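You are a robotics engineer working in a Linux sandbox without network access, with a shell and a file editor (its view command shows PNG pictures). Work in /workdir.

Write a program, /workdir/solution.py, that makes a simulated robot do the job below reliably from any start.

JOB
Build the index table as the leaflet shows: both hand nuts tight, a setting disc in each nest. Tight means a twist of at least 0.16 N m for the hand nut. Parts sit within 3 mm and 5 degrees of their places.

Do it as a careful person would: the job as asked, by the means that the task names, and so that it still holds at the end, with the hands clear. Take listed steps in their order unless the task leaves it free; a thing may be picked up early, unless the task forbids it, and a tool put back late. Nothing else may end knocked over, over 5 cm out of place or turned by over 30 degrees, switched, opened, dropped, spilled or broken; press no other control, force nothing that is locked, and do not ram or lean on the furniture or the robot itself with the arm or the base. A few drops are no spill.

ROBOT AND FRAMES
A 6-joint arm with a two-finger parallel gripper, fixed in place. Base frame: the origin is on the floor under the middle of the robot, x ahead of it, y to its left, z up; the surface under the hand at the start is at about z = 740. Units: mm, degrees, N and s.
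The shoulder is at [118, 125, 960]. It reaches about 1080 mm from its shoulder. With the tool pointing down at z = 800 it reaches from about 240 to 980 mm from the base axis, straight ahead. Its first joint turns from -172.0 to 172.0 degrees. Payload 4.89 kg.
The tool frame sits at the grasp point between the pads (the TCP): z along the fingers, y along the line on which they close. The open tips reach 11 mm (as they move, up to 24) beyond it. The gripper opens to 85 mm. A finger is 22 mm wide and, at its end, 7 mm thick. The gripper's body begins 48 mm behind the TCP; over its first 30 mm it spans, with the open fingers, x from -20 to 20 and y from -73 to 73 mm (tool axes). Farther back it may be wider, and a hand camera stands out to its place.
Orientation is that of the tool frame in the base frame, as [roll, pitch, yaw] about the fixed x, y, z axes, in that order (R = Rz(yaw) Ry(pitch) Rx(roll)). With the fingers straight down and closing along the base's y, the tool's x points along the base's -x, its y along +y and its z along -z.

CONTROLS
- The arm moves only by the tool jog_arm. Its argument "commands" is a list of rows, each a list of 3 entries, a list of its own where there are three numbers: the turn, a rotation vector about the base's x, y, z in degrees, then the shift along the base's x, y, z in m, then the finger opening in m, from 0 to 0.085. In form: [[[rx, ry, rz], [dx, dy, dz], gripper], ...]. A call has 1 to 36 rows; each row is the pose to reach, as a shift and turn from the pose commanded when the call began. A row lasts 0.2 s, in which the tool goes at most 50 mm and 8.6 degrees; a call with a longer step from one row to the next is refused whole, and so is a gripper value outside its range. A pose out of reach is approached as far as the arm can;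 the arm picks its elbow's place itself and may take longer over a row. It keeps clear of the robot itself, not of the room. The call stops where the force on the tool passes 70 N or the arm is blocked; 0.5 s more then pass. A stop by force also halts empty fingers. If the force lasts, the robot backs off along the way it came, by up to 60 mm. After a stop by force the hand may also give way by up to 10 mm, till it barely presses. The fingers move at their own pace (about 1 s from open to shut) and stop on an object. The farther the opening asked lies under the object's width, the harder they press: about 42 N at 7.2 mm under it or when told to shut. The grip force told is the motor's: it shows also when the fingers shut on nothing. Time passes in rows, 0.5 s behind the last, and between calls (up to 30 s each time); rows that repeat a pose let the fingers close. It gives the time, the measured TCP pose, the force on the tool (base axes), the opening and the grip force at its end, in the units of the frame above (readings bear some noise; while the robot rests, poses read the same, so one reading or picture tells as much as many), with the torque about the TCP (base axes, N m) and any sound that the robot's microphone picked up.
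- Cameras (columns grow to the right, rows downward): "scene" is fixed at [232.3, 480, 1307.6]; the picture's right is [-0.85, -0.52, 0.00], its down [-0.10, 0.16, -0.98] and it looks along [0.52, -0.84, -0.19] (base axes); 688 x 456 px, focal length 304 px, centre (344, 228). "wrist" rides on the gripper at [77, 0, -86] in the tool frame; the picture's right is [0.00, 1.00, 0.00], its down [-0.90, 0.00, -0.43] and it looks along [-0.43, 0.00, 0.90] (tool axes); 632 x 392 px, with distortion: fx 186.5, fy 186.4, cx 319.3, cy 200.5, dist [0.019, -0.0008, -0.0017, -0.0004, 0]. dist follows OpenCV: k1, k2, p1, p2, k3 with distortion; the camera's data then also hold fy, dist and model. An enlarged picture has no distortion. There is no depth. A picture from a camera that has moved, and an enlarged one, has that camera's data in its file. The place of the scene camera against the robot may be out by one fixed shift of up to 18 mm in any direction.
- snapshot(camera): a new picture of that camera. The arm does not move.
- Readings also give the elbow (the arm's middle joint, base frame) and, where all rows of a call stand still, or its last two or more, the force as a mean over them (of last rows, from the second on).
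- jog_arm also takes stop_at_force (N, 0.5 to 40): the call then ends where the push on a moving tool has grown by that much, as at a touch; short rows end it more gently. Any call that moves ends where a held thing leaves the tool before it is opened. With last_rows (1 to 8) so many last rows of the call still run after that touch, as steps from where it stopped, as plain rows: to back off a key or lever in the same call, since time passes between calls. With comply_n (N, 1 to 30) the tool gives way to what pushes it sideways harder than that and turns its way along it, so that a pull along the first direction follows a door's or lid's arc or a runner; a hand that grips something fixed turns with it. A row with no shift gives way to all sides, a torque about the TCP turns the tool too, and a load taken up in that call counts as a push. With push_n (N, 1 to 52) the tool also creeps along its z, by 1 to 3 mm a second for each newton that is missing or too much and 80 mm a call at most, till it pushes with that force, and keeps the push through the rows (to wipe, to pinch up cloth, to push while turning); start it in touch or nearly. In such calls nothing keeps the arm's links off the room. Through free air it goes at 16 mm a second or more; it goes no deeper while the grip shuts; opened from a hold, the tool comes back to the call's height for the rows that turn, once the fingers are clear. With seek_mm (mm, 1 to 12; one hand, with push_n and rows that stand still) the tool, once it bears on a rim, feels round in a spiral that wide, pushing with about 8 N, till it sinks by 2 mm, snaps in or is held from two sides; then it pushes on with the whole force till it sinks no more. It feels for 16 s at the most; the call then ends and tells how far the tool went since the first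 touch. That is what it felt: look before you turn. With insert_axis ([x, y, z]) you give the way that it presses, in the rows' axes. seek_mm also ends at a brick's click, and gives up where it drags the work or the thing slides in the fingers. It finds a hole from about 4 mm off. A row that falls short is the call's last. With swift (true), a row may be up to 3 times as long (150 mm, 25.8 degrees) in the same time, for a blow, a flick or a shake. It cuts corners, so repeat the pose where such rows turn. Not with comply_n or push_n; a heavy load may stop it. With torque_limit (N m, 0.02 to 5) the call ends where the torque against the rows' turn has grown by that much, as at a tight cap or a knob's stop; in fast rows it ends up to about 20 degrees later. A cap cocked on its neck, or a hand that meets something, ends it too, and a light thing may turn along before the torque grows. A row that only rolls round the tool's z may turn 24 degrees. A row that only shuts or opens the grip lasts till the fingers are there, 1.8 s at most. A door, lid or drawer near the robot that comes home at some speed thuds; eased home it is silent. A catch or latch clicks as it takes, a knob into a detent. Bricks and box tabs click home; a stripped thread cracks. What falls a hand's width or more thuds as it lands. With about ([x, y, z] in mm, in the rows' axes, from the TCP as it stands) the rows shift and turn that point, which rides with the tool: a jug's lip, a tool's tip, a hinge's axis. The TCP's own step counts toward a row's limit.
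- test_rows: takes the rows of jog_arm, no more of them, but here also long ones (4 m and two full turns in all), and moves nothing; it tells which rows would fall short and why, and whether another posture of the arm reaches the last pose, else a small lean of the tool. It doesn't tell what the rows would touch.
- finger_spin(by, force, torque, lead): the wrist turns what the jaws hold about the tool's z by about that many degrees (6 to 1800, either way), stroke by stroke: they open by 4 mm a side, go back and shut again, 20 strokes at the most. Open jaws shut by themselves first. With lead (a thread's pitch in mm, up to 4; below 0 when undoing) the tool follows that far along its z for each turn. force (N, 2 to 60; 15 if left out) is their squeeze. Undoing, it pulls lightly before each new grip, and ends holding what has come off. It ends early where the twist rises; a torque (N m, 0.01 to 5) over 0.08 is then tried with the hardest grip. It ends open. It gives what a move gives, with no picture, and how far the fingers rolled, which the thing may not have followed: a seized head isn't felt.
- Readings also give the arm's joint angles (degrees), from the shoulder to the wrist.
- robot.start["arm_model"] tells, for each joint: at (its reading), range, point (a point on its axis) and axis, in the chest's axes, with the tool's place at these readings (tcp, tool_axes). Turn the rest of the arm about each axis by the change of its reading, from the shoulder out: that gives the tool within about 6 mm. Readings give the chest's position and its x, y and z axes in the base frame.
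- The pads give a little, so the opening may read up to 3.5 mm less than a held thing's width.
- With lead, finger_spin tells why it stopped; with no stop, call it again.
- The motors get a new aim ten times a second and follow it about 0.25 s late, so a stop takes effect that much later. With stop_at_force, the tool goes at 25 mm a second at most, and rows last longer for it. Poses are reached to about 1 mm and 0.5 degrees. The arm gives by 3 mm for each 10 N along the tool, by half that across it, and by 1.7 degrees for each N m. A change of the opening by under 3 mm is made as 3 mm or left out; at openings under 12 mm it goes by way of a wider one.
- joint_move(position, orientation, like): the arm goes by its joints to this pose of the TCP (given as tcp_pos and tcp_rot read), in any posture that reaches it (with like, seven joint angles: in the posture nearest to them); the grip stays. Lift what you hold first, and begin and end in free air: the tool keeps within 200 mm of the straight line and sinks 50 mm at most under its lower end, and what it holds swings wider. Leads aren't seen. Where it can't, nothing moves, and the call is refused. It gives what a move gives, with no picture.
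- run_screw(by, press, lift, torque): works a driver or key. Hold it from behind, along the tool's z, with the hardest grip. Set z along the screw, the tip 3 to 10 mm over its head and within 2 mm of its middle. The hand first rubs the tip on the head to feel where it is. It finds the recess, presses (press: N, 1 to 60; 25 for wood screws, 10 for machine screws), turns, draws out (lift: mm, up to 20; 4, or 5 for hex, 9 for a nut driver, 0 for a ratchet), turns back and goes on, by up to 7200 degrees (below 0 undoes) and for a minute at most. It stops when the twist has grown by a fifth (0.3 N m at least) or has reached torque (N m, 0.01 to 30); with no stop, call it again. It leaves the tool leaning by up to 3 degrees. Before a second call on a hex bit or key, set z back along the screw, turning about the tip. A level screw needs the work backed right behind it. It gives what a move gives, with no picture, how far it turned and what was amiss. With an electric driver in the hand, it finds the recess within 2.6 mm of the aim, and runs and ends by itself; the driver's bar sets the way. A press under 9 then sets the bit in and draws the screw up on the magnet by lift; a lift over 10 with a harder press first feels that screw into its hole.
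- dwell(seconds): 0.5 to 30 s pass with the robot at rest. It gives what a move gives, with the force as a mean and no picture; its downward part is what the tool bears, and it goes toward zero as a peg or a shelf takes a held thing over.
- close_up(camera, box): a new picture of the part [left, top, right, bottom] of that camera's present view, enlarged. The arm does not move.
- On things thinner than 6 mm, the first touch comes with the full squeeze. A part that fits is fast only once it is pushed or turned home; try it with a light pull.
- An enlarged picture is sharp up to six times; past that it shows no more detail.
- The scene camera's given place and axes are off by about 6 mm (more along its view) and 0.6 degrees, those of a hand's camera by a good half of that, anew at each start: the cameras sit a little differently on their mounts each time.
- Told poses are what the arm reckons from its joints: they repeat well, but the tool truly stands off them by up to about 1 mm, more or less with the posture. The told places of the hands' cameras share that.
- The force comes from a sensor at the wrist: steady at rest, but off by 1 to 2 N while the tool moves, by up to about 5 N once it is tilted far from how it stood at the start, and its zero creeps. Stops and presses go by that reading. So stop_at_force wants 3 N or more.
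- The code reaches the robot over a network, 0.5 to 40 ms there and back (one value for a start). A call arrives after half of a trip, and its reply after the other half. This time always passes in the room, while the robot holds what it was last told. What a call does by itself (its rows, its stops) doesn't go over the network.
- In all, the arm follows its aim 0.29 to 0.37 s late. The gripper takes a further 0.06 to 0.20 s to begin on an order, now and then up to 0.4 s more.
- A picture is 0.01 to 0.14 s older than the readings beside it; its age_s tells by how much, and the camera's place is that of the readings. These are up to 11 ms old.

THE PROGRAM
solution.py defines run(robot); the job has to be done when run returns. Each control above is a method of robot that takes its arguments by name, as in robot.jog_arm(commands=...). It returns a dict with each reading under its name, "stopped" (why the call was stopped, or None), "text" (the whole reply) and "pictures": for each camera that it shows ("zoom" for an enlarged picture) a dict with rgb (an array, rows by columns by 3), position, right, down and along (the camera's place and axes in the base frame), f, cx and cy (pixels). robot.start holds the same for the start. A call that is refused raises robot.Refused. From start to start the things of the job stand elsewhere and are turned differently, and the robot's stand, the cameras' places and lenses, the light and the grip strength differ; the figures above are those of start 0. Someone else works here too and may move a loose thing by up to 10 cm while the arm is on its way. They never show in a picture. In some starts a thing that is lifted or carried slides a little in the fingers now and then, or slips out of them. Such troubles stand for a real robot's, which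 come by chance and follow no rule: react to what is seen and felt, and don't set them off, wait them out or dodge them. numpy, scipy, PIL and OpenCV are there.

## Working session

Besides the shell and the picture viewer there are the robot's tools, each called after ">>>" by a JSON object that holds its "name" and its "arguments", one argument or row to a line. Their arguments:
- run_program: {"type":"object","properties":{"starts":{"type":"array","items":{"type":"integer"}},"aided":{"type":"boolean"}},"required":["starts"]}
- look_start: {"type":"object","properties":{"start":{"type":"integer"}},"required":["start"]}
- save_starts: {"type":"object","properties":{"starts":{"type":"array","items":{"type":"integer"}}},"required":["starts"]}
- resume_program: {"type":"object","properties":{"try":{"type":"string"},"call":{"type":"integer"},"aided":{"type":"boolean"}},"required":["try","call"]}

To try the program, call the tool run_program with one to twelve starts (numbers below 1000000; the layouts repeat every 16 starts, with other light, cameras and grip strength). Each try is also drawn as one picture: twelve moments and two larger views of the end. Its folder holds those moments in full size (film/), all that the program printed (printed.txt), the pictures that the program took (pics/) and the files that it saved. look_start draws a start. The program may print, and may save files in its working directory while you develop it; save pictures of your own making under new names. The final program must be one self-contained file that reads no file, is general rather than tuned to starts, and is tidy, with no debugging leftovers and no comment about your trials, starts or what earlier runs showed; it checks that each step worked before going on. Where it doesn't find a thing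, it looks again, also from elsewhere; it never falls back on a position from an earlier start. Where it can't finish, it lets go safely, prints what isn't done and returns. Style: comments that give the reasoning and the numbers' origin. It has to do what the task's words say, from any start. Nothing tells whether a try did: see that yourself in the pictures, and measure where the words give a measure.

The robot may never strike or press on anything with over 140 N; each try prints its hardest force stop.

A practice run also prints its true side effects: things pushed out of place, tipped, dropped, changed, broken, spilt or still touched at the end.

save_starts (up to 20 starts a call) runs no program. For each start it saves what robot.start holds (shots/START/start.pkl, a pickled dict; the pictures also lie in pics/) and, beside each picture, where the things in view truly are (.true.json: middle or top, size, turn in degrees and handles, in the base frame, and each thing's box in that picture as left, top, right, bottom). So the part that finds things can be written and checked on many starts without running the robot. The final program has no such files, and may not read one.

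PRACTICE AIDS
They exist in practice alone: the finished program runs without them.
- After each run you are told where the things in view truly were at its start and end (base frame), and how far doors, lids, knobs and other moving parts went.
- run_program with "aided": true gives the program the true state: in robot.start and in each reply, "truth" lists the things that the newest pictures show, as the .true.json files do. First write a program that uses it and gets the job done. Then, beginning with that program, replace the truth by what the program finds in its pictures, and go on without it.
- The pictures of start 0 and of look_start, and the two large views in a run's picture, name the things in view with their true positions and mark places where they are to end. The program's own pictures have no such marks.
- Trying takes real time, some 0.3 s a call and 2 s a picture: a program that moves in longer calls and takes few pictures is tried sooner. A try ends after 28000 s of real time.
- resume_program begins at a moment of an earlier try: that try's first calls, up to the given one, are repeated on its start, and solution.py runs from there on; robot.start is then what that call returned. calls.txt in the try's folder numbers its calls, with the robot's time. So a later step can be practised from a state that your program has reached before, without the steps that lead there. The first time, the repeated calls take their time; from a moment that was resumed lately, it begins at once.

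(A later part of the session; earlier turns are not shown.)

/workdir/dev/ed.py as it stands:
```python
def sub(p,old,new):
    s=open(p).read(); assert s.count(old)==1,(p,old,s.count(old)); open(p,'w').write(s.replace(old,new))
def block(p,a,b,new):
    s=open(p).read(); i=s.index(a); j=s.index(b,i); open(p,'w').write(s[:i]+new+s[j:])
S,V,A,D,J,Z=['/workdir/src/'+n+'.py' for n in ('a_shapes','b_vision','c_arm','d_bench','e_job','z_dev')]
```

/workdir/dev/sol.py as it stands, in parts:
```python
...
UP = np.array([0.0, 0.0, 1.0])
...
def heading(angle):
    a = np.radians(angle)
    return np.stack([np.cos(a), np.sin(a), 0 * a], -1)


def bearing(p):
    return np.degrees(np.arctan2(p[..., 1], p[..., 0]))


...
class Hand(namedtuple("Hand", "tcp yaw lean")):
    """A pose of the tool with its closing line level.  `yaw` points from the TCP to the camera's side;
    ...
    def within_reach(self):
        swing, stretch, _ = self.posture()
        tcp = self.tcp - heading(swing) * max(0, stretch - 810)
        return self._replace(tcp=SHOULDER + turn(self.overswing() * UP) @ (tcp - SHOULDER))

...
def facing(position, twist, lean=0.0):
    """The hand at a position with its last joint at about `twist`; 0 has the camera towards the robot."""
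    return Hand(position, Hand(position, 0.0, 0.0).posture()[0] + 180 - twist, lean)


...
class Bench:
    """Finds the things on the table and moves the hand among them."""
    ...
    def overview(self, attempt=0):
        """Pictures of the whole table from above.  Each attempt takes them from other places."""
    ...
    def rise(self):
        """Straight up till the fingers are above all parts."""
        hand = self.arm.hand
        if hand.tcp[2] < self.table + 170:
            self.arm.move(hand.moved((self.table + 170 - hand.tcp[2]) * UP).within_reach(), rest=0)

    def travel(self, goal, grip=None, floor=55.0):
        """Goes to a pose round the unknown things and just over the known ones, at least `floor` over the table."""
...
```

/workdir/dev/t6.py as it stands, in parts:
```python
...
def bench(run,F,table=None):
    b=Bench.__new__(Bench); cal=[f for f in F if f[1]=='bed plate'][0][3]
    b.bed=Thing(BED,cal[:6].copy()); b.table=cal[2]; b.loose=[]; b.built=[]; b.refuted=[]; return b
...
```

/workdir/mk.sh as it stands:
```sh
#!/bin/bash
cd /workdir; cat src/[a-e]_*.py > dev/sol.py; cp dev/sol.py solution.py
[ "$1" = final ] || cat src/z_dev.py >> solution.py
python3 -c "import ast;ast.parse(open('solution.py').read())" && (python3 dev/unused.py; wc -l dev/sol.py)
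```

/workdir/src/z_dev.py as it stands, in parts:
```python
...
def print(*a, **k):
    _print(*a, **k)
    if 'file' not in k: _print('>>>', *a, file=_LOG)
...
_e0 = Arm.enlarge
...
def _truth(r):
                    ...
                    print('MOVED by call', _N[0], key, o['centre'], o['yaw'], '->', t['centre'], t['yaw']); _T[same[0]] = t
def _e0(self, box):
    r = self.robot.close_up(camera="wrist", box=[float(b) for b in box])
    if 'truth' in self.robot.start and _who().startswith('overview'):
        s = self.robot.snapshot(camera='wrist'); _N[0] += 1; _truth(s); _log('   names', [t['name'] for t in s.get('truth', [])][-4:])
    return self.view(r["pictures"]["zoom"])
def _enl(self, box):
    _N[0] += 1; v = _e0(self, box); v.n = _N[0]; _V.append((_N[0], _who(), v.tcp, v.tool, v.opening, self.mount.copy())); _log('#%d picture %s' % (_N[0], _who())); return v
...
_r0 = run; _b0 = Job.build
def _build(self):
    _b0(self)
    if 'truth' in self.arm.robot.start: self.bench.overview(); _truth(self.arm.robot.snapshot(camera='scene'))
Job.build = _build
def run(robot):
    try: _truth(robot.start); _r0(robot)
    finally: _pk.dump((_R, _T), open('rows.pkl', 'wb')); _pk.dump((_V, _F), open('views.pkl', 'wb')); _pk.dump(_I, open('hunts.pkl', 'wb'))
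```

```bash
cd /workdir; cut -c1-260 runs/050_start1007/dev.txt
```

```text
#1 t=3.6 travel<overview n=14 p=[   0.5 -722.2 1190. ] y=-176.0 l=0.0 e=[ 0.2 -0.5  0. ] r=[ 0.  -0.1  0.1] F=[-0.5, -0.1, -0.1] T=[0.01, -0.07, -0.01] w=85.2  
   names ['setting disc', 'disc nest', 'hand nut', 'hand nut']
#3 picture overview<_quick
#4 t=6.6 travel<overview n=11 p=[ 270.9 -669.  1190.5] y=-154.0 l=0.0 e=[0.2 0.1 0.5] r=[ 0.   0.1 -0. ] F=[-0.9, -0.6, 0.9] T=[0.09, -0.14, 0.0] w=85.2  
   names ['setting disc', 'disc nest', 'setting disc', 'hand nut']
#6 picture overview<_quick
#7 t=9.6 travel<overview n=11 p=[ 501.8 -518.9 1189.9] y=-132.0 l=0.0 e=[ 0.2  0.  -0.1] r=[-0.1 -0.2  0.1] F=[-0.6, -0.5, 0.4] T=[0.06, -0.1, 0.0] w=85.2  
   names ['setting disc', 'disc nest', 'hand nut', 'hand nut']
#9 picture overview<_quick
#10 t=12.6 travel<overview n=11 p=[ 659.1 -292.8 1190.3] y=-110.0 l=0.0 e=[-0.4  0.4  0.3] r=[-0.   0.2  0.2] F=[-0.6, -0.4, 0.2] T=[0.05, -0.09, 0.01] w=85.2  
   names ['setting disc', 'disc nest', 'hand nut', 'hand nut']
#12 picture overview<_quick
```

```bash
cd /workdir; PYTHONPATH=dev python3 - <<'E'
from ed import *
block(Z,"def _e0(self, box):","def _enl(self, box):",'')
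sub(Z,'''def _build(self):
    _b0(self)
    if 'truth' in self.arm.robot.start: self.bench.overview(); _truth(self.arm.robot.snapshot(camera='scene'))
''','''def _peek(bench):
    arm = bench.arm
    if 'truth' not in arm.robot.start: return
    b = bearing(bench.bed.pose[:3]); bench.rise()
    bench.travel(Hand(750 * heading(b) + 1200 * UP, b + 25, 65.0).within_reach(), floor=330)
    _truth(arm.robot.snapshot(camera='wrist')); _N[0] += 1
    bench.travel(facing(600 * heading(b) + 1200 * UP, 90), floor=330)
_g0 = Bench.begin
def _begin(self): _g0(self); _peek(self)
Bench.begin = _begin
def _build(self):
    _b0(self); _peek(self.bench); print('obstacles checked:', [k[0] for k in _T])
''')
E
./mk.sh; sed -n 24,42p src/z_dev.py | cut -c1-150
```

```text
1773 dev/sol.py
        r = self.reading; h = hands[-1]
        _log('#%d t=%.1f %s n=%d p=%s y=%.1f l=%.1f e=%s r=%s F=%s T=%s w=%.1f %s %s' % (_N[0], r['time_s'], _who(), len(hands), np.round(self.tcp, 1)
Arm.send = _send
_e0 = Arm.enlarge
_T = {}
def _truth(r):
    for t in r.get('truth') or []:
        if not any(t['name'] == k.name for k in (*PARTS, BED)):
            key = t['name']; same = [k for k in _T if k[0] == key and np.hypot(*(np.array(_T[k]['centre']) - t['centre'])[:2]) < 90]
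            if not same: _T[key, len(_T)] = t; _log('   truth', t)
            else:
                o = _T[same[0]]
                if np.abs(np.array(o['centre']) - t['centre']).max() > 0.5 or o['yaw'] != t['yaw']:
                    print('MOVED by call', _N[0], key, o['centre'], o['yaw'], '->', t['centre'], t['yaw']); _T[same[0]] = t
def _enl(self, box):
    _N[0] += 1; v = _e0(self, box); v.n = _N[0]; _V.append((_N[0], _who(), v.tcp, v.tool, v.opening, self.mount.copy())); _log('#%d picture %s' % (_N[
Arm.enlarge = _enl
_f0 = fit; _F = []; _H = []
def fit(views, kind, pose, spread, windows, solids=()):
```

>>> {"name": "run_program", "arguments": {
  "starts": [1007],
  "aided": true
}}

```text
start 1007: the program ran to its end; ended at 726 s after 446 calls; force stops 0; side effects: none; picture: runs/051_start1007/film.png
truly, at the start (base frame, mm): bed plate middle [427.0, -520.0, 788.0], turned 44.0 degrees; short bush middle [409.0, -317.0, 745.0], turned -47.0 degrees; tall bush middle [436.0, -713.0, 748.0], turned -10.0 degrees; driver wheel middle [217.0, -676.0, 759.0], turned 134.0 degrees; star wheel middle [146.0, -864.0, 755.0], turned 72.0 degrees; toothed pulley middle [579.0, -583.0, 750.0], turned -150.0 degrees; dial plate middle [566.0, -299.0, 753.0], turned -48.0 degrees; disc nest middle [648.0, -442.0, 748.0], turned -117.0 degrees; setting disc middle [37.0, -676.0, 746.0], turned 169.0 degrees; disc nest middle [661.0, -158.0, 748.0], turned 159.0 degrees; setting disc middle [-49.0, -840.0, 746.0], turned -157.0 degrees; disc nest middle [751.0, -285.0, 748.0], turned 132.0 degrees; setting disc middle [323.0, -769.0, 746.0], turned 14.0 degrees; disc nest middle [810.0, -588.0, 748.0], turned 39.0 degrees; setting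 disc middle [400.0, -968.0, 746.0], turned -90.0 degrees; hand nut middle [266.0, -499.0, 750.0], turned 37.0 degrees
truly, at the end (base frame, mm): bed plate middle [427.0, -520.0, 788.0], turned 44.0 degrees; driver wheel middle [471.0, -476.0, 786.0], turned 45.0 degrees; toothed pulley middle [463.0, -484.0, 808.0], turned -136.0 degrees; dial plate middle [387.0, -558.0, 810.0], turned -46.0 degrees; disc nest middle [388.0, -506.0, 813.0], turned -147.0 degrees; setting disc middle [335.0, -557.0, 823.0], turned -132.0 degrees; disc nest middle [439.0, -558.0, 813.0], turned 174.0 degrees; setting disc middle [440.0, -559.0, 823.0], turned -98.0 degrees; disc nest middle [387.0, -610.0, 813.0], turned 87.0 degrees; setting disc middle [388.0, -507.0, 823.0], turned 29.0 degrees; disc nest middle [335.0, -557.0, 813.0], turned -51.0 degrees; setting disc middle [387.0, -610.0, 823.0], turned -76.0 degrees; hand nut middle [463.0, -485.0, 829.0], turned 8.0 degrees; hand nut middle [387.0, -558.0, 834.0], turned 97.0 degrees
All steps are done.
obstacles checked: []
```

```bash
cd /workdir; grep truth runs/051_start1007/dev.txt | cut -c1-260
```

```text
(no output)
```

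```bash
cd /workdir; ls runs/051_start1007/pics | grep wrist; f=$(ls runs/051_start1007/pics/*wrist.png | sed -n 2p); cp $f /tmp/m.png; grep -A2 _peek runs/051_start1007/dev.txt | cut -c1-200
```

```text
000_wrist.json
000_wrist.png
028_wrist.json
028_wrist.png
494_wrist.json
494_wrist.png
#21 t=40.9 travel<_peek n=15 p=[ 475.4 -579.7 1200.2] y=-25.6 l=65.0 e=[-0.6 -0.1  0.2] r=[0.2 0.1 0.1] F=[-1.2, -0.7, 0.1] T=[0.1, -0.05, 0.03] w=85.2  
#23 t=44.6 travel<_peek n=15 p=[ 380.9 -464.2 1199.9] y=20.9 l=0.0 e=[ 0.1 -0.5 -0.1] r=[ 0.2  0.1 -0. ] F=[-0.7, -0.8, 0.4] T=[0.11, -0.11, -0.01] w=85.2  
#24 t=48.8 travel<pick n=17 p=[ 436.2 -712.   811.1] y=105.0 l=0.0 e=[-0.3  0.3 -0.6] r=[ 0.1 -0.1 -0.4] F=[-0.4, -0.3, 0.7] T=[0.05, -0.07, 0.0] w=85.2  
#25 picture sight<pick
--
#444 t=722.0 travel<_peek n=29 p=[ 476.6 -579.4 1200.3] y=-25.6 l=65.0 e=[0.5 0.1 0.3] r=[-0.1 -0.2  0.1] F=[-1.0, -1.7, 0.6] T=[0.21, 0.03, 0.16] w=85.2  
#446 t=725.8 travel<_peek n=15 p=[ 381.2 -464.  1200.2] y=20.9 l=0.0 e=[ 0.3 -0.4  0.2] r=[-0.1  0.1 -0.1] F=[0.2, -1.0, 0.8] T=[0.17, 0.01, 0.0] w=85.2  
>>> obstacles checked: []
```

View /tmp/m.png

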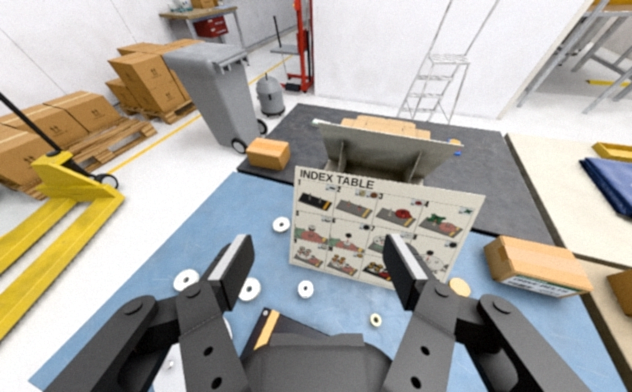

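```bash
cd /workdir; cat > dev/peek.py <<'E'
import sys, glob, cv2, numpy as np
out=[]
for run in sys.argv[1:]:
  for d in sorted(glob.glob(f'/workdir/runs/{run}_start*'), key=lambda s:int(s.split('start')[1])):
    fs=sorted(glob.glob(d+'/pics/*_wrist.png'))[1:]
    if len(fs)<2: print(d,'no pair'); continue
    A,B=cv2.imread(fs[0]),cv2.imread(fs[-1])
    a,b=[cv2.GaussianBlur(cv2.cvtColor(i,cv2.COLOR_BGR2GRAY),(0,0),0.8) for i in (A,B)]
    b=np.uint8(np.clip((b-b.mean())*a.std()/b.std()+a.mean(),0,255))
    m=np.zeros_like(a); m[:262]=1
    p=cv2.goodFeaturesToTrack(a,600,0.02,7,mask=m)
    q,st,err=cv2.calcOpticalFlowPyrLK(a,b,p,None,winSize=(17,17),maxLevel=2)
    r,_,_=cv2.calcOpticalFlowPyrLK(b,a,q,None,winSize=(17,17),maxLevel=2)
    ok=(st[:,0]>0)&(np.linalg.norm(r-p,axis=2)[:,0]<0.2)&(err[:,0]<9); p,q=p[ok,0],q[ok,0]
    H,_=cv2.findHomography(p,q,cv2.RANSAC,0.5); res=q-cv2.perspectiveTransform(p[None],H)[0]; n=np.linalg.norm(res,axis=1)
    print(d.split('/')[-1],len(p),'pts; raw p95 %.2f; residual p95 %.2f; >0.7px:'%(np.percentile(np.linalg.norm(q-p,axis=1),95),np.percentile(n,95)),(n>0.7).sum())
    for pt,k in zip(p,n): cv2.circle(B,tuple(int(v) for v in pt),2,(0,0,255) if k>0.7 else (0,200,0),-1)
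    cv2.putText(B,d.split('start')[1],(130,80),0,0.7,(255,0,0),2); out.append(B[60:310,120:520])
while len(out)%4: out.append(out[0]*0)
cv2.imwrite('/tmp/m.png',np.vstack([np.hstack(out[k:k+4]) for k in range(0,len(out),4)]))
E
python3 dev/peek.py 051
PYTHONPATH=dev python3 - <<'E'
from ed import *
block(Z,"_T = {}\n","def _enl(self, box):",'')
sub(Z,"    if 'truth' not in arm.robot.start: return\n","")
sub(Z,"b = bearing(bench.bed.pose[:3]); bench.rise()","_J.append(bearing(bench.bed.pose[:3])); b = _J[0]; bench.arm.opening = 85.0; bench.rise()")
sub(Z,"_truth(arm.robot.snapshot(camera='wrist'))","arm.robot.snapshot(camera='wrist')")
sub(Z,"; print('obstacles checked:', [k[0] for k in _T])","")
sub(Z,"_truth(robot.start); ","")
sub(Z,"_pk.dump((_R, _T)","_pk.dump((_R, None)")
E
./mk.sh
```

```text
051_start1007 316 pts; raw p95 2.46; residual p95 0.71; >0.7px: 18
1773 dev/sol.py
```

View /tmp/m.png

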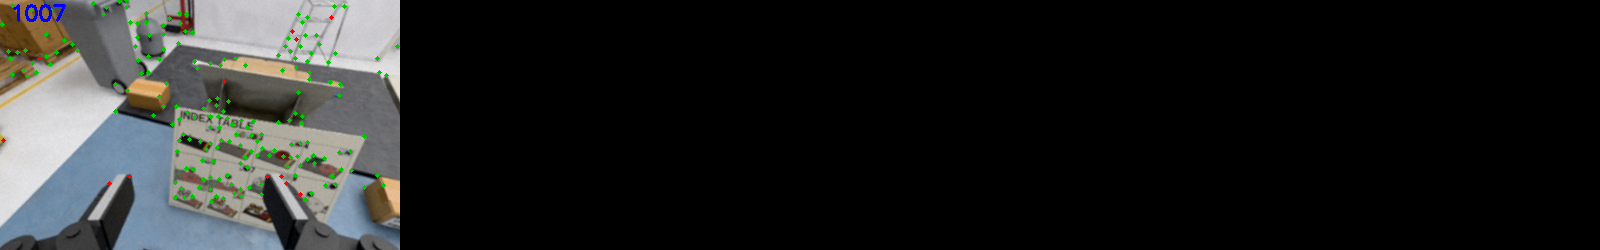

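>>> {"name": "run_program", "arguments": {
  "starts": [96,97,98,99,100,101,102,103]
}}

```text
start 96: the program ran to its end; ended at 776 s after 456 calls; force stops 0; side effects: none; picture: runs/052_start96/film.png
truly, at the start (base frame, mm): bed plate middle [569.0, -499.0, 788.0], turned -135.0 degrees; short bush middle [418.0, -468.0, 745.0], turned -4.0 degrees; tall bush middle [525.0, -370.0, 748.0], turned 145.0 degrees; driver wheel middle [278.0, -668.0, 759.0], turned -130.0 degrees; star wheel middle [420.0, -814.0, 755.0], turned -38.0 degrees; toothed pulley middle [619.0, -663.0, 750.0], turned -164.0 degrees; dial plate middle [714.0, -206.0, 753.0], turned -17.0 degrees; disc nest middle [924.0, -320.0, 748.0], turned -65.0 degrees; setting disc middle [180.0, -769.0, 746.0], turned 38.0 degrees; disc nest middle [909.0, -84.0, 748.0], turned -22.0 degrees; setting disc middle [461.0, -954.0, 746.0], turned 161.0 degrees; disc nest middle [949.0, -184.0, 748.0], turned -151.0 degrees; setting disc middle [205.0, -879.0, 746.0], turned -129.0 degrees; disc nest middle [937.0, -499.0, 748.0], turned -10.0 degrees; setting disc middle [361.0, -942.0, 746.0], turned 30.0 degrees; hand nut middle [459.0, -420.0, 750.0], turned 65.0 degrees
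truly, at the end (base frame, mm): bed plate middle [569.0, -498.0, 788.0], turned -135.0 degrees; driver wheel middle [526.0, -542.0, 786.0], turned -135.0 degrees; toothed pulley middle [534.0, -534.0, 808.0], turned -47.0 degrees; dial plate middle [608.0, -460.0, 810.0], turned -45.0 degrees; disc nest middle [659.0, -459.0, 813.0], turned -35.0 degrees; setting disc middle [659.0, -459.0, 823.0], turned 83.0 degrees; disc nest middle [556.0, -460.0, 813.0], turned -23.0 degrees; setting disc middle [607.0, -511.0, 823.0], turned 177.0 degrees; disc nest middle [608.0, -408.0, 813.0], turned 178.0 degrees; setting disc middle [556.0, -460.0, 823.0], turned -53.0 degrees; disc nest middle [608.0, -511.0, 813.0], turned -25.0 degrees; setting disc middle [607.0, -407.0, 823.0], turned 61.0 degrees; hand nut middle [534.0, -534.0, 829.0], turned 68.0 degrees; hand nut middle [608.0, -460.0, 834.0], turned -114.0 degrees
All steps are done.

start 97: the program ran to its end; ended at 757 s after 446 calls; force stops 0; side effects: none; picture: runs/052_start97/film.png
truly, at the start (base frame, mm): bed plate middle [548.0, -517.0, 788.0], turned 137.0 degrees; short bush middle [381.0, -389.0, 745.0], turned 41.0 degrees; tall bush middle [577.0, -238.0, 748.0], turned 68.0 degrees; driver wheel middle [228.0, -665.0, 759.0], turned -139.0 degrees; star wheel middle [436.0, -711.0, 755.0], turned -131.0 degrees; toothed pulley middle [316.0, -586.0, 750.0], turned -61.0 degrees; dial plate middle [985.0, -343.0, 753.0], turned 104.0 degrees; disc nest middle [706.0, -348.0, 748.0], turned -127.0 degrees; setting disc middle [294.0, -790.0, 746.0], turned -77.0 degrees; disc nest middle [689.0, -236.0, 748.0], turned -114.0 degrees; setting disc middle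 [155.0, -787.0, 746.0], turned -139.0 degrees; disc nest middle [851.0, -461.0, 748.0], turned -121.0 degrees; setting disc middle [226.0, -983.0, 746.0], turned -84.0 degrees; disc nest middle [805.0, -125.0, 748.0], turned 45.0 degrees; setting disc middle [175.0, -886.0, 746.0], turned 119.0 degrees; hand nut middle [77.0, -756.0, 750.0], turned 23.0 degrees
truly, at the end (base frame, mm): bed plate middle [548.0, -517.0, 788.0], turned 137.0 degrees; driver wheel middle [504.0, -475.0, 786.0], turned 136.0 degrees; toothed pulley middle [512.0, -482.0, 808.0], turned -45.0 degrees; dial plate middle [588.0, -554.0, 810.0], turned 47.0 degrees; disc nest middle [536.0, -556.0, 813.0], turned -127.0 degrees; setting disc middle [536.0, -556.0, 823.0], turned -32.0 degrees; disc nest middle [640.0, -552.0, 813.0], turned -84.0 degrees; setting disc middle [591.0, -606.0, 823.0], turned -139.0 degrees; disc nest middle [591.0, -606.0, 813.0], turned -167.0 degrees; setting disc middle [586.0, -502.0, 823.0], turned -69.0 degrees; disc nest middle [586.0, -502.0, 813.0], turned -15.0 degrees; setting disc middle [640.0, -552.0, 823.0], turned -166.0 degrees; hand nut middle [588.0, -554.0, 834.0], turned 72.0 degrees; hand nut middle [511.0, -482.0, 829.0], turned -126.0 degrees
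All steps are done.

start 98: the program ran to its end; ended at 765 s after 464 calls; force stops 0; side effects: none; picture: runs/052_start98/film.png
truly, at the start (base frame, mm): bed plate middle [475.0, -460.0, 788.0], turned -135.0 degrees; short bush middle [283.0, -351.0, 745.0], turned 46.0 degrees; tall bush middle [388.0, -221.0, 748.0], turned -139.0 degrees; driver wheel middle [207.0, -564.0, 759.0], turned -131.0 degrees; star wheel middle [296.0, -749.0, 755.0], turned -142.0 degrees; toothed pulley middle [344.0, -417.0, 750.0], turned 105.0 degrees; dial plate middle [583.0, -194.0, 753.0], turned -135.0 degrees; disc nest middle [824.0, -365.0, 748.0], turned -20.0 degrees; setting disc middle [89.0, -643.0, 746.0], turned 150.0 degrees; disc nest middle [388.0, -321.0, 748.0], turned -12.0 degrees; setting disc middle [153.0, -724.0, 746.0], turned -15.0 degrees; disc nest middle [814.0, -183.0, 748.0], turned 67.0 degrees; setting disc middle [187.0, -812.0, 746.0], turned -46.0 degrees; disc nest middle [665.0, -77.0, 748.0], turned 160.0 degrees; setting disc middle [366.0, -900.0, 746.0], turned 96.0 degrees; hand nut middle [58.0, -567.0, 750.0], turned 118.0 degrees
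truly, at the end (base frame, mm): bed plate middle [475.0, -460.0, 788.0], turned -135.0 degrees; driver wheel middle [431.0, -503.0, 786.0], turned -136.0 degrees; toothed pulley middle [439.0, -495.0, 808.0], turned 132.0 degrees; dial plate middle [514.0, -422.0, 810.0], turned -135.0 degrees; disc nest middle [565.0, -422.0, 813.0], turned 10.0 degrees; setting disc middle [565.0, -422.0, 823.0], turned -135.0 degrees; disc nest middle [513.0, -473.0, 813.0], turned -12.0 degrees; setting disc middle [513.0, -473.0, 823.0], turned 16.0 degrees; disc nest middle [461.0, -421.0, 813.0], turned 82.0 degrees; setting disc middle [461.0, -421.0, 823.0], turned -1.0 degrees; disc nest middle [514.0, -369.0, 813.0], turned 130.0 degrees; setting disc middle [514.0, -370.0, 823.0], turned 126.0 degrees; hand nut middle [514.0, -422.0, 834.0], turned 153.0 degrees; hand nut middle [439.0, -496.0, 829.0], turned -130.0 degrees
tall bush: the tall bush isn't where it was
All steps are done.

start 99: the program ran to its end; ended at 720 s after 440 calls; force stops 0; side effects: none; picture: runs/052_start99/film.png
truly, at the start (base frame, mm): bed plate middle [457.0, -428.0, 788.0], turned 51.0 degrees; short bush middle [416.0, -691.0, 745.0], turned -128.0 degrees; tall bush middle [357.0, -297.0, 748.0], turned -44.0 degrees; driver wheel middle [228.0, -561.0, 759.0], turned 134.0 degrees; star wheel middle [296.0, -727.0, 755.0], turned 55.0 degrees; toothed pulley middle [629.0, -447.0, 750.0], turned 46.0 degrees; dial plate middle [612.0, -189.0, 753.0], turned -133.0 degrees; disc nest middle [665.0, -339.0, 748.0], turned -122.0 degrees; setting disc middle [148.0, -763.0, 746.0], turned -26.0 degrees; disc nest middle [907.0, -206.0, 748.0],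 turned 18.0 degrees; setting disc middle [157.0, -908.0, 746.0], turned 131.0 degrees; disc nest middle [750.0, -410.0, 748.0], turned -18.0 degrees; setting disc middle [280.0, -899.0, 746.0], turned -9.0 degrees; disc nest middle [766.0, -120.0, 748.0], turned 162.0 degrees; setting disc middle [99.0, -594.0, 746.0], turned 98.0 degrees; hand nut middle [252.0, -387.0, 750.0], turned -139.0 degrees
truly, at the end (base frame, mm): bed plate middle [457.0, -428.0, 788.0], turned 51.0 degrees; driver wheel middle [495.0, -380.0, 786.0], turned 50.0 degrees; toothed pulley middle [488.0, -389.0, 808.0], turned 52.0 degrees; dial plate middle [422.0, -470.0, 810.0], turned -129.0 degrees; disc nest middle [417.0, -418.0, 813.0], turned -152.0 degrees; setting disc middle [370.0, -475.0, 823.0], turned 49.0 degrees; disc nest middle [474.0, -464.0, 813.0], turned 49.0 degrees; setting disc middle [475.0, -464.0, 823.0], turned -154.0 degrees; disc nest middle [370.0, -476.0, 813.0], turned -108.0 degrees; setting disc middle [427.0, -521.0, 823.0], turned 6.0 degrees; disc nest middle [428.0, -522.0, 813.0], turned 118.0 degrees; setting disc middle [417.0, -419.0, 823.0], turned 127.0 degrees; hand nut middle [422.0, -470.0, 834.0], turned -121.0 degrees; hand nut middle [488.0, -389.0, 829.0], turned -33.0 degrees
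All steps are done.

start 100: the program ran to its end; ended at 775 s after 461 calls; force stops 0; side effects: none; picture: runs/052_start100/film.png
truly, at the start (base frame, mm): bed plate middle [505.0, -515.0, 788.0], turned -132.0 degrees; short bush middle [460.0, -290.0, 745.0], turned 110.0 degrees; tall bush middle [332.0, -325.0, 748.0], turned -167.0 degrees; driver wheel middle [150.0, -559.0, 759.0], turned -34.0 degrees; star wheel middle [339.0, -697.0, 755.0], turned -119.0 degrees; toothed pulley middle [238.0, -455.0, 750.0], turned 50.0 degrees; dial plate middle [604.0, -206.0, 753.0], turned -137.0 degrees; disc nest middle [934.0, -371.0, 748.0], turned 15.0 degrees; setting disc middle [212.0, -735.0, 746.0], turned 41.0 degrees; disc nest middle [423.0, -367.0, 748.0], turned -129.0 degrees; setting disc middle [65.0, -806.0, 746.0], turned -162.0 degrees; disc nest middle [787.0, -143.0, 748.0], turned 55.0 degrees; setting disc middle [297.0, -971.0, 746.0], turned -105.0 degrees; disc nest middle [717.0, -35.0, 748.0], turned 31.0 degrees; setting disc middle [302.0, -834.0, 746.0], turned 61.0 degrees; hand nut middle [93.0, -717.0, 750.0], turned -6.0 degrees
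truly, at the end (base frame, mm): bed plate middle [504.0, -515.0, 788.0], turned -132.0 degrees; driver wheel middle [464.0, -561.0, 786.0], turned -132.0 degrees; toothed pulley middle [471.0, -552.0, 808.0], turned 136.0 degrees; dial plate middle [541.0, -474.0, 810.0], turned -131.0 degrees; disc nest middle [592.0, -471.0, 813.0], turned 46.0 degrees; setting disc middle [544.0, -526.0, 823.0], turned 41.0 degrees; disc nest middle [545.0, -526.0, 813.0], turned -143.0 degrees; setting disc middle [489.0, -478.0, 823.0], turned -72.0 degrees; disc nest middle [537.0, -422.0, 813.0], turned 25.0 degrees; setting disc middle [537.0, -422.0, 823.0], turned -76.0 degrees; disc nest middle [489.0, -478.0, 813.0], turned 46.0 degrees; setting disc middle [593.0, -471.0, 823.0], turned 136.0 degrees; hand nut middle [541.0, -474.0, 834.0], turned 22.0 degrees; hand nut middle [471.0, -552.0, 829.0], turned -125.0 degrees
disc nest 1: the disc nest isn't where it was
All steps are done.

start 101: the program ran to its end; ended at 764 s after 442 calls; force stops 0; side effects: none; picture: runs/052_start101/film.png
truly, at the start (base frame, mm): bed plate middle [475.0, -542.0, 788.0], turned -130.0 degrees; short bush middle [470.0, -718.0, 745.0], turned -26.0 degrees; tall bush middle [397.0, -395.0, 748.0], turned 116.0 degrees; driver wheel middle [132.0, -655.0, 759.0], turned -21.0 degrees; star wheel middle [352.0, -772.0, 755.0], turned -130.0 degrees; toothed pulley middle [347.0, -421.0, 750.0], turned 44.0 degrees; dial plate middle [581.0, -257.0, 753.0], turned -129.0 degrees; disc nest middle [778.0, -123.0, 748.0], turned -74.0 degrees; setting disc middle [56.0, -802.0, 746.0], turned -84.0 degrees; disc nest middle [804.0, -480.0, 748.0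], turned -24.0 degrees; setting disc middle [219.0, -802.0, 746.0], turned -126.0 degrees; disc nest middle [758.0, -301.0, 748.0], turned 61.0 degrees; setting disc middle [382.0, -968.0, 746.0], turned 60.0 degrees; disc nest middle [703.0, -423.0, 748.0], turned -42.0 degrees; setting disc middle [292.0, -929.0, 746.0], turned -154.0 degrees; hand nut middle [206.0, -519.0, 750.0], turned 133.0 degrees
truly, at the end (base frame, mm): bed plate middle [475.0, -542.0, 788.0], turned -130.0 degrees; driver wheel middle [436.0, -589.0, 786.0], turned -130.0 degrees; toothed pulley middle [444.0, -580.0, 808.0], turned 138.0 degrees; dial plate middle [511.0, -499.0, 810.0], turned -129.0 degrees; disc nest middle [459.0, -505.0, 813.0], turned -58.0 degrees; setting disc middle [458.0, -505.0, 823.0], turned -24.0 degrees; disc nest middle [562.0, -494.0, 813.0], turned 21.0 degrees; setting disc middle [515.0, -551.0, 823.0], turned -95.0 degrees; disc nest middle [505.0, -448.0, 813.0], turned 31.0 degrees; setting disc middle [505.0, -448.0, 823.0], turned 90.0 degrees; disc nest middle [515.0, -551.0, 813.0], turned -57.0 degrees; setting disc middle [562.0, -495.0, 823.0], turned -79.0 degrees; hand nut middle [511.0, -499.0, 834.0], turned 147.0 degrees; hand nut middle [443.0, -580.0, 829.0], turned 13.0 degrees
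All steps are done.

start 102: the program ran to its end; ended at 703 s after 427 calls; force stops 0; side effects: none; picture: runs/052_start102/film.png
truly, at the start (base frame, mm): bed plate middle [502.0, -498.0, 788.0], turned -137.0 degrees; short bush middle [695.0, -491.0, 745.0], turned 46.0 degrees; tall bush middle [478.0, -302.0, 748.0], turned -100.0 degrees; driver wheel middle [226.0, -604.0, 759.0], turned -136.0 degrees; star wheel middle [355.0, -729.0, 755.0], turned -127.0 degrees; toothed pulley middle [273.0, -478.0, 750.0], turned -65.0 degrees; dial plate middle [651.0, -175.0, 753.0], turned 40.0 degrees; disc nest middle [699.0, -362.0, 748.0], turned 23.0 degrees; setting disc middle [181.0, -867.0, 746.0], turned -17.0 degrees; disc nest middle [843.0, -400.0, 748.0], turned 37.0 degrees; setting disc middle [427.0, -883.0, 746.0], turned 179.0 degrees; disc nest middle [758.0, -77.0, 748.0], turned 127.0 degrees; setting disc middle [157.0, -731.0, 746.0], turned 172.0 degrees; disc nest middle [822.0, -306.0, 748.0], turned 39.0 degrees; setting disc middle [581.0, -592.0, 746.0], turned -40.0 degrees; hand nut middle [117.0, -665.0, 750.0], turned -136.0 degrees
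truly, at the end (base frame, mm): bed plate middle [502.0, -498.0, 788.0], turned -137.0 degrees; driver wheel middle [457.0, -539.0, 786.0], turned -137.0 degrees; star wheel middle [542.0, -460.0, 788.0], turned -137.0 degrees; toothed pulley middle [465.0, -532.0, 808.0], turned 41.0 degrees; dial plate middle [542.0, -460.0, 810.0], turned 43.0 degrees; disc nest middle [540.0, -512.0, 813.0], turned 7.0 degrees; setting disc middle [490.0, -459.0, 823.0], turned 58.0 degrees; disc nest middle [594.0, -462.0, 813.0], turned 67.0 degrees; setting disc middle [593.0, -463.0, 823.0], turned -151.0 degrees; disc nest middle [490.0, -458.0, 813.0], turned 127.0 degrees; setting disc middle [543.0, -409.0, 823.0], turned -158.0 degrees; disc nest middle [544.0, -409.0, 813.0], turned 9.0 degrees; setting disc middle [539.0, -512.0, 823.0], turned -11.0 degrees; hand nut middle [542.0, -460.0, 834.0], turned -115.0 degrees; hand nut middle [465.0, -532.0, 829.0], turned 3.0 degrees
All steps are done.

start 103: the program ran to its end; ended at 728 s after 448 calls; force stops 0; side effects: none; picture: runs/052_start103/film.png
truly, at the start (base frame, mm): bed plate middle [437.0, -552.0, 788.0], turned -159.0 degrees; short bush middle [322.0, -400.0, 745.0], turned 156.0 degrees; tall bush middle [408.0, -353.0, 748.0], turned 51.0 degrees; driver wheel middle [140.0, -650.0, 759.0], turned -128.0 degrees; star wheel middle [249.0, -766.0, 755.0], turned -43.0 degrees; toothed pulley middle [291.0, -451.0, 750.0], turned -124.0 degrees; dial plate middle [557.0, -243.0, 753.0], turned 48.0 degrees; disc nest middle [861.0, -410.0, 748.0], turned 97.0 degrees; setting disc middle [106.0, -870.0, 746.0], turned 40.0 degrees; disc nest middle [637.0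, -426.0, 748.0], turned -115.0 degrees; setting disc middle [-8.0, -773.0, 746.0], turned 26.0 degrees; disc nest middle [756.0, -345.0, 748.0], turned -28.0 degrees; setting disc middle [435.0, -917.0, 746.0], turned 149.0 degrees; disc nest middle [862.0, -248.0, 748.0], turned -79.0 degrees; setting disc middle [172.0, -913.0, 746.0], turned -66.0 degrees; hand nut middle [179.0, -518.0, 750.0], turned 89.0 degrees
truly, at the end (base frame, mm): bed plate middle [437.0, -552.0, 788.0], turned -159.0 degrees; driver wheel middle [380.0, -574.0, 786.0], turned -159.0 degrees; toothed pulley middle [390.0, -570.0, 808.0], turned -70.0 degrees; dial plate middle [488.0, -533.0, 810.0], turned 20.0 degrees; disc nest middle [511.0, -486.0, 813.0], turned 68.0 degrees; setting disc middle [511.0, -486.0, 823.0], turned 56.0 degrees; disc nest middle [466.0, -580.0, 813.0], turned -146.0 degrees; setting disc middle [441.0, -510.0, 823.0], turned 86.0 degrees; disc nest middle [535.0, -555.0, 813.0], turned -29.0 degrees; setting disc middle [467.0, -579.0, 823.0], turned 149.0 degrees; disc nest middle [442.0, -510.0, 813.0], turned -79.0 degrees; setting disc middle [535.0, -555.0, 823.0], turned 16.0 degrees; hand nut middle [488.0, -533.0, 834.0], turned 107.0 degrees; hand nut middle [390.0, -570.0, 829.0], turned 91.0 degrees
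All steps are done.
```

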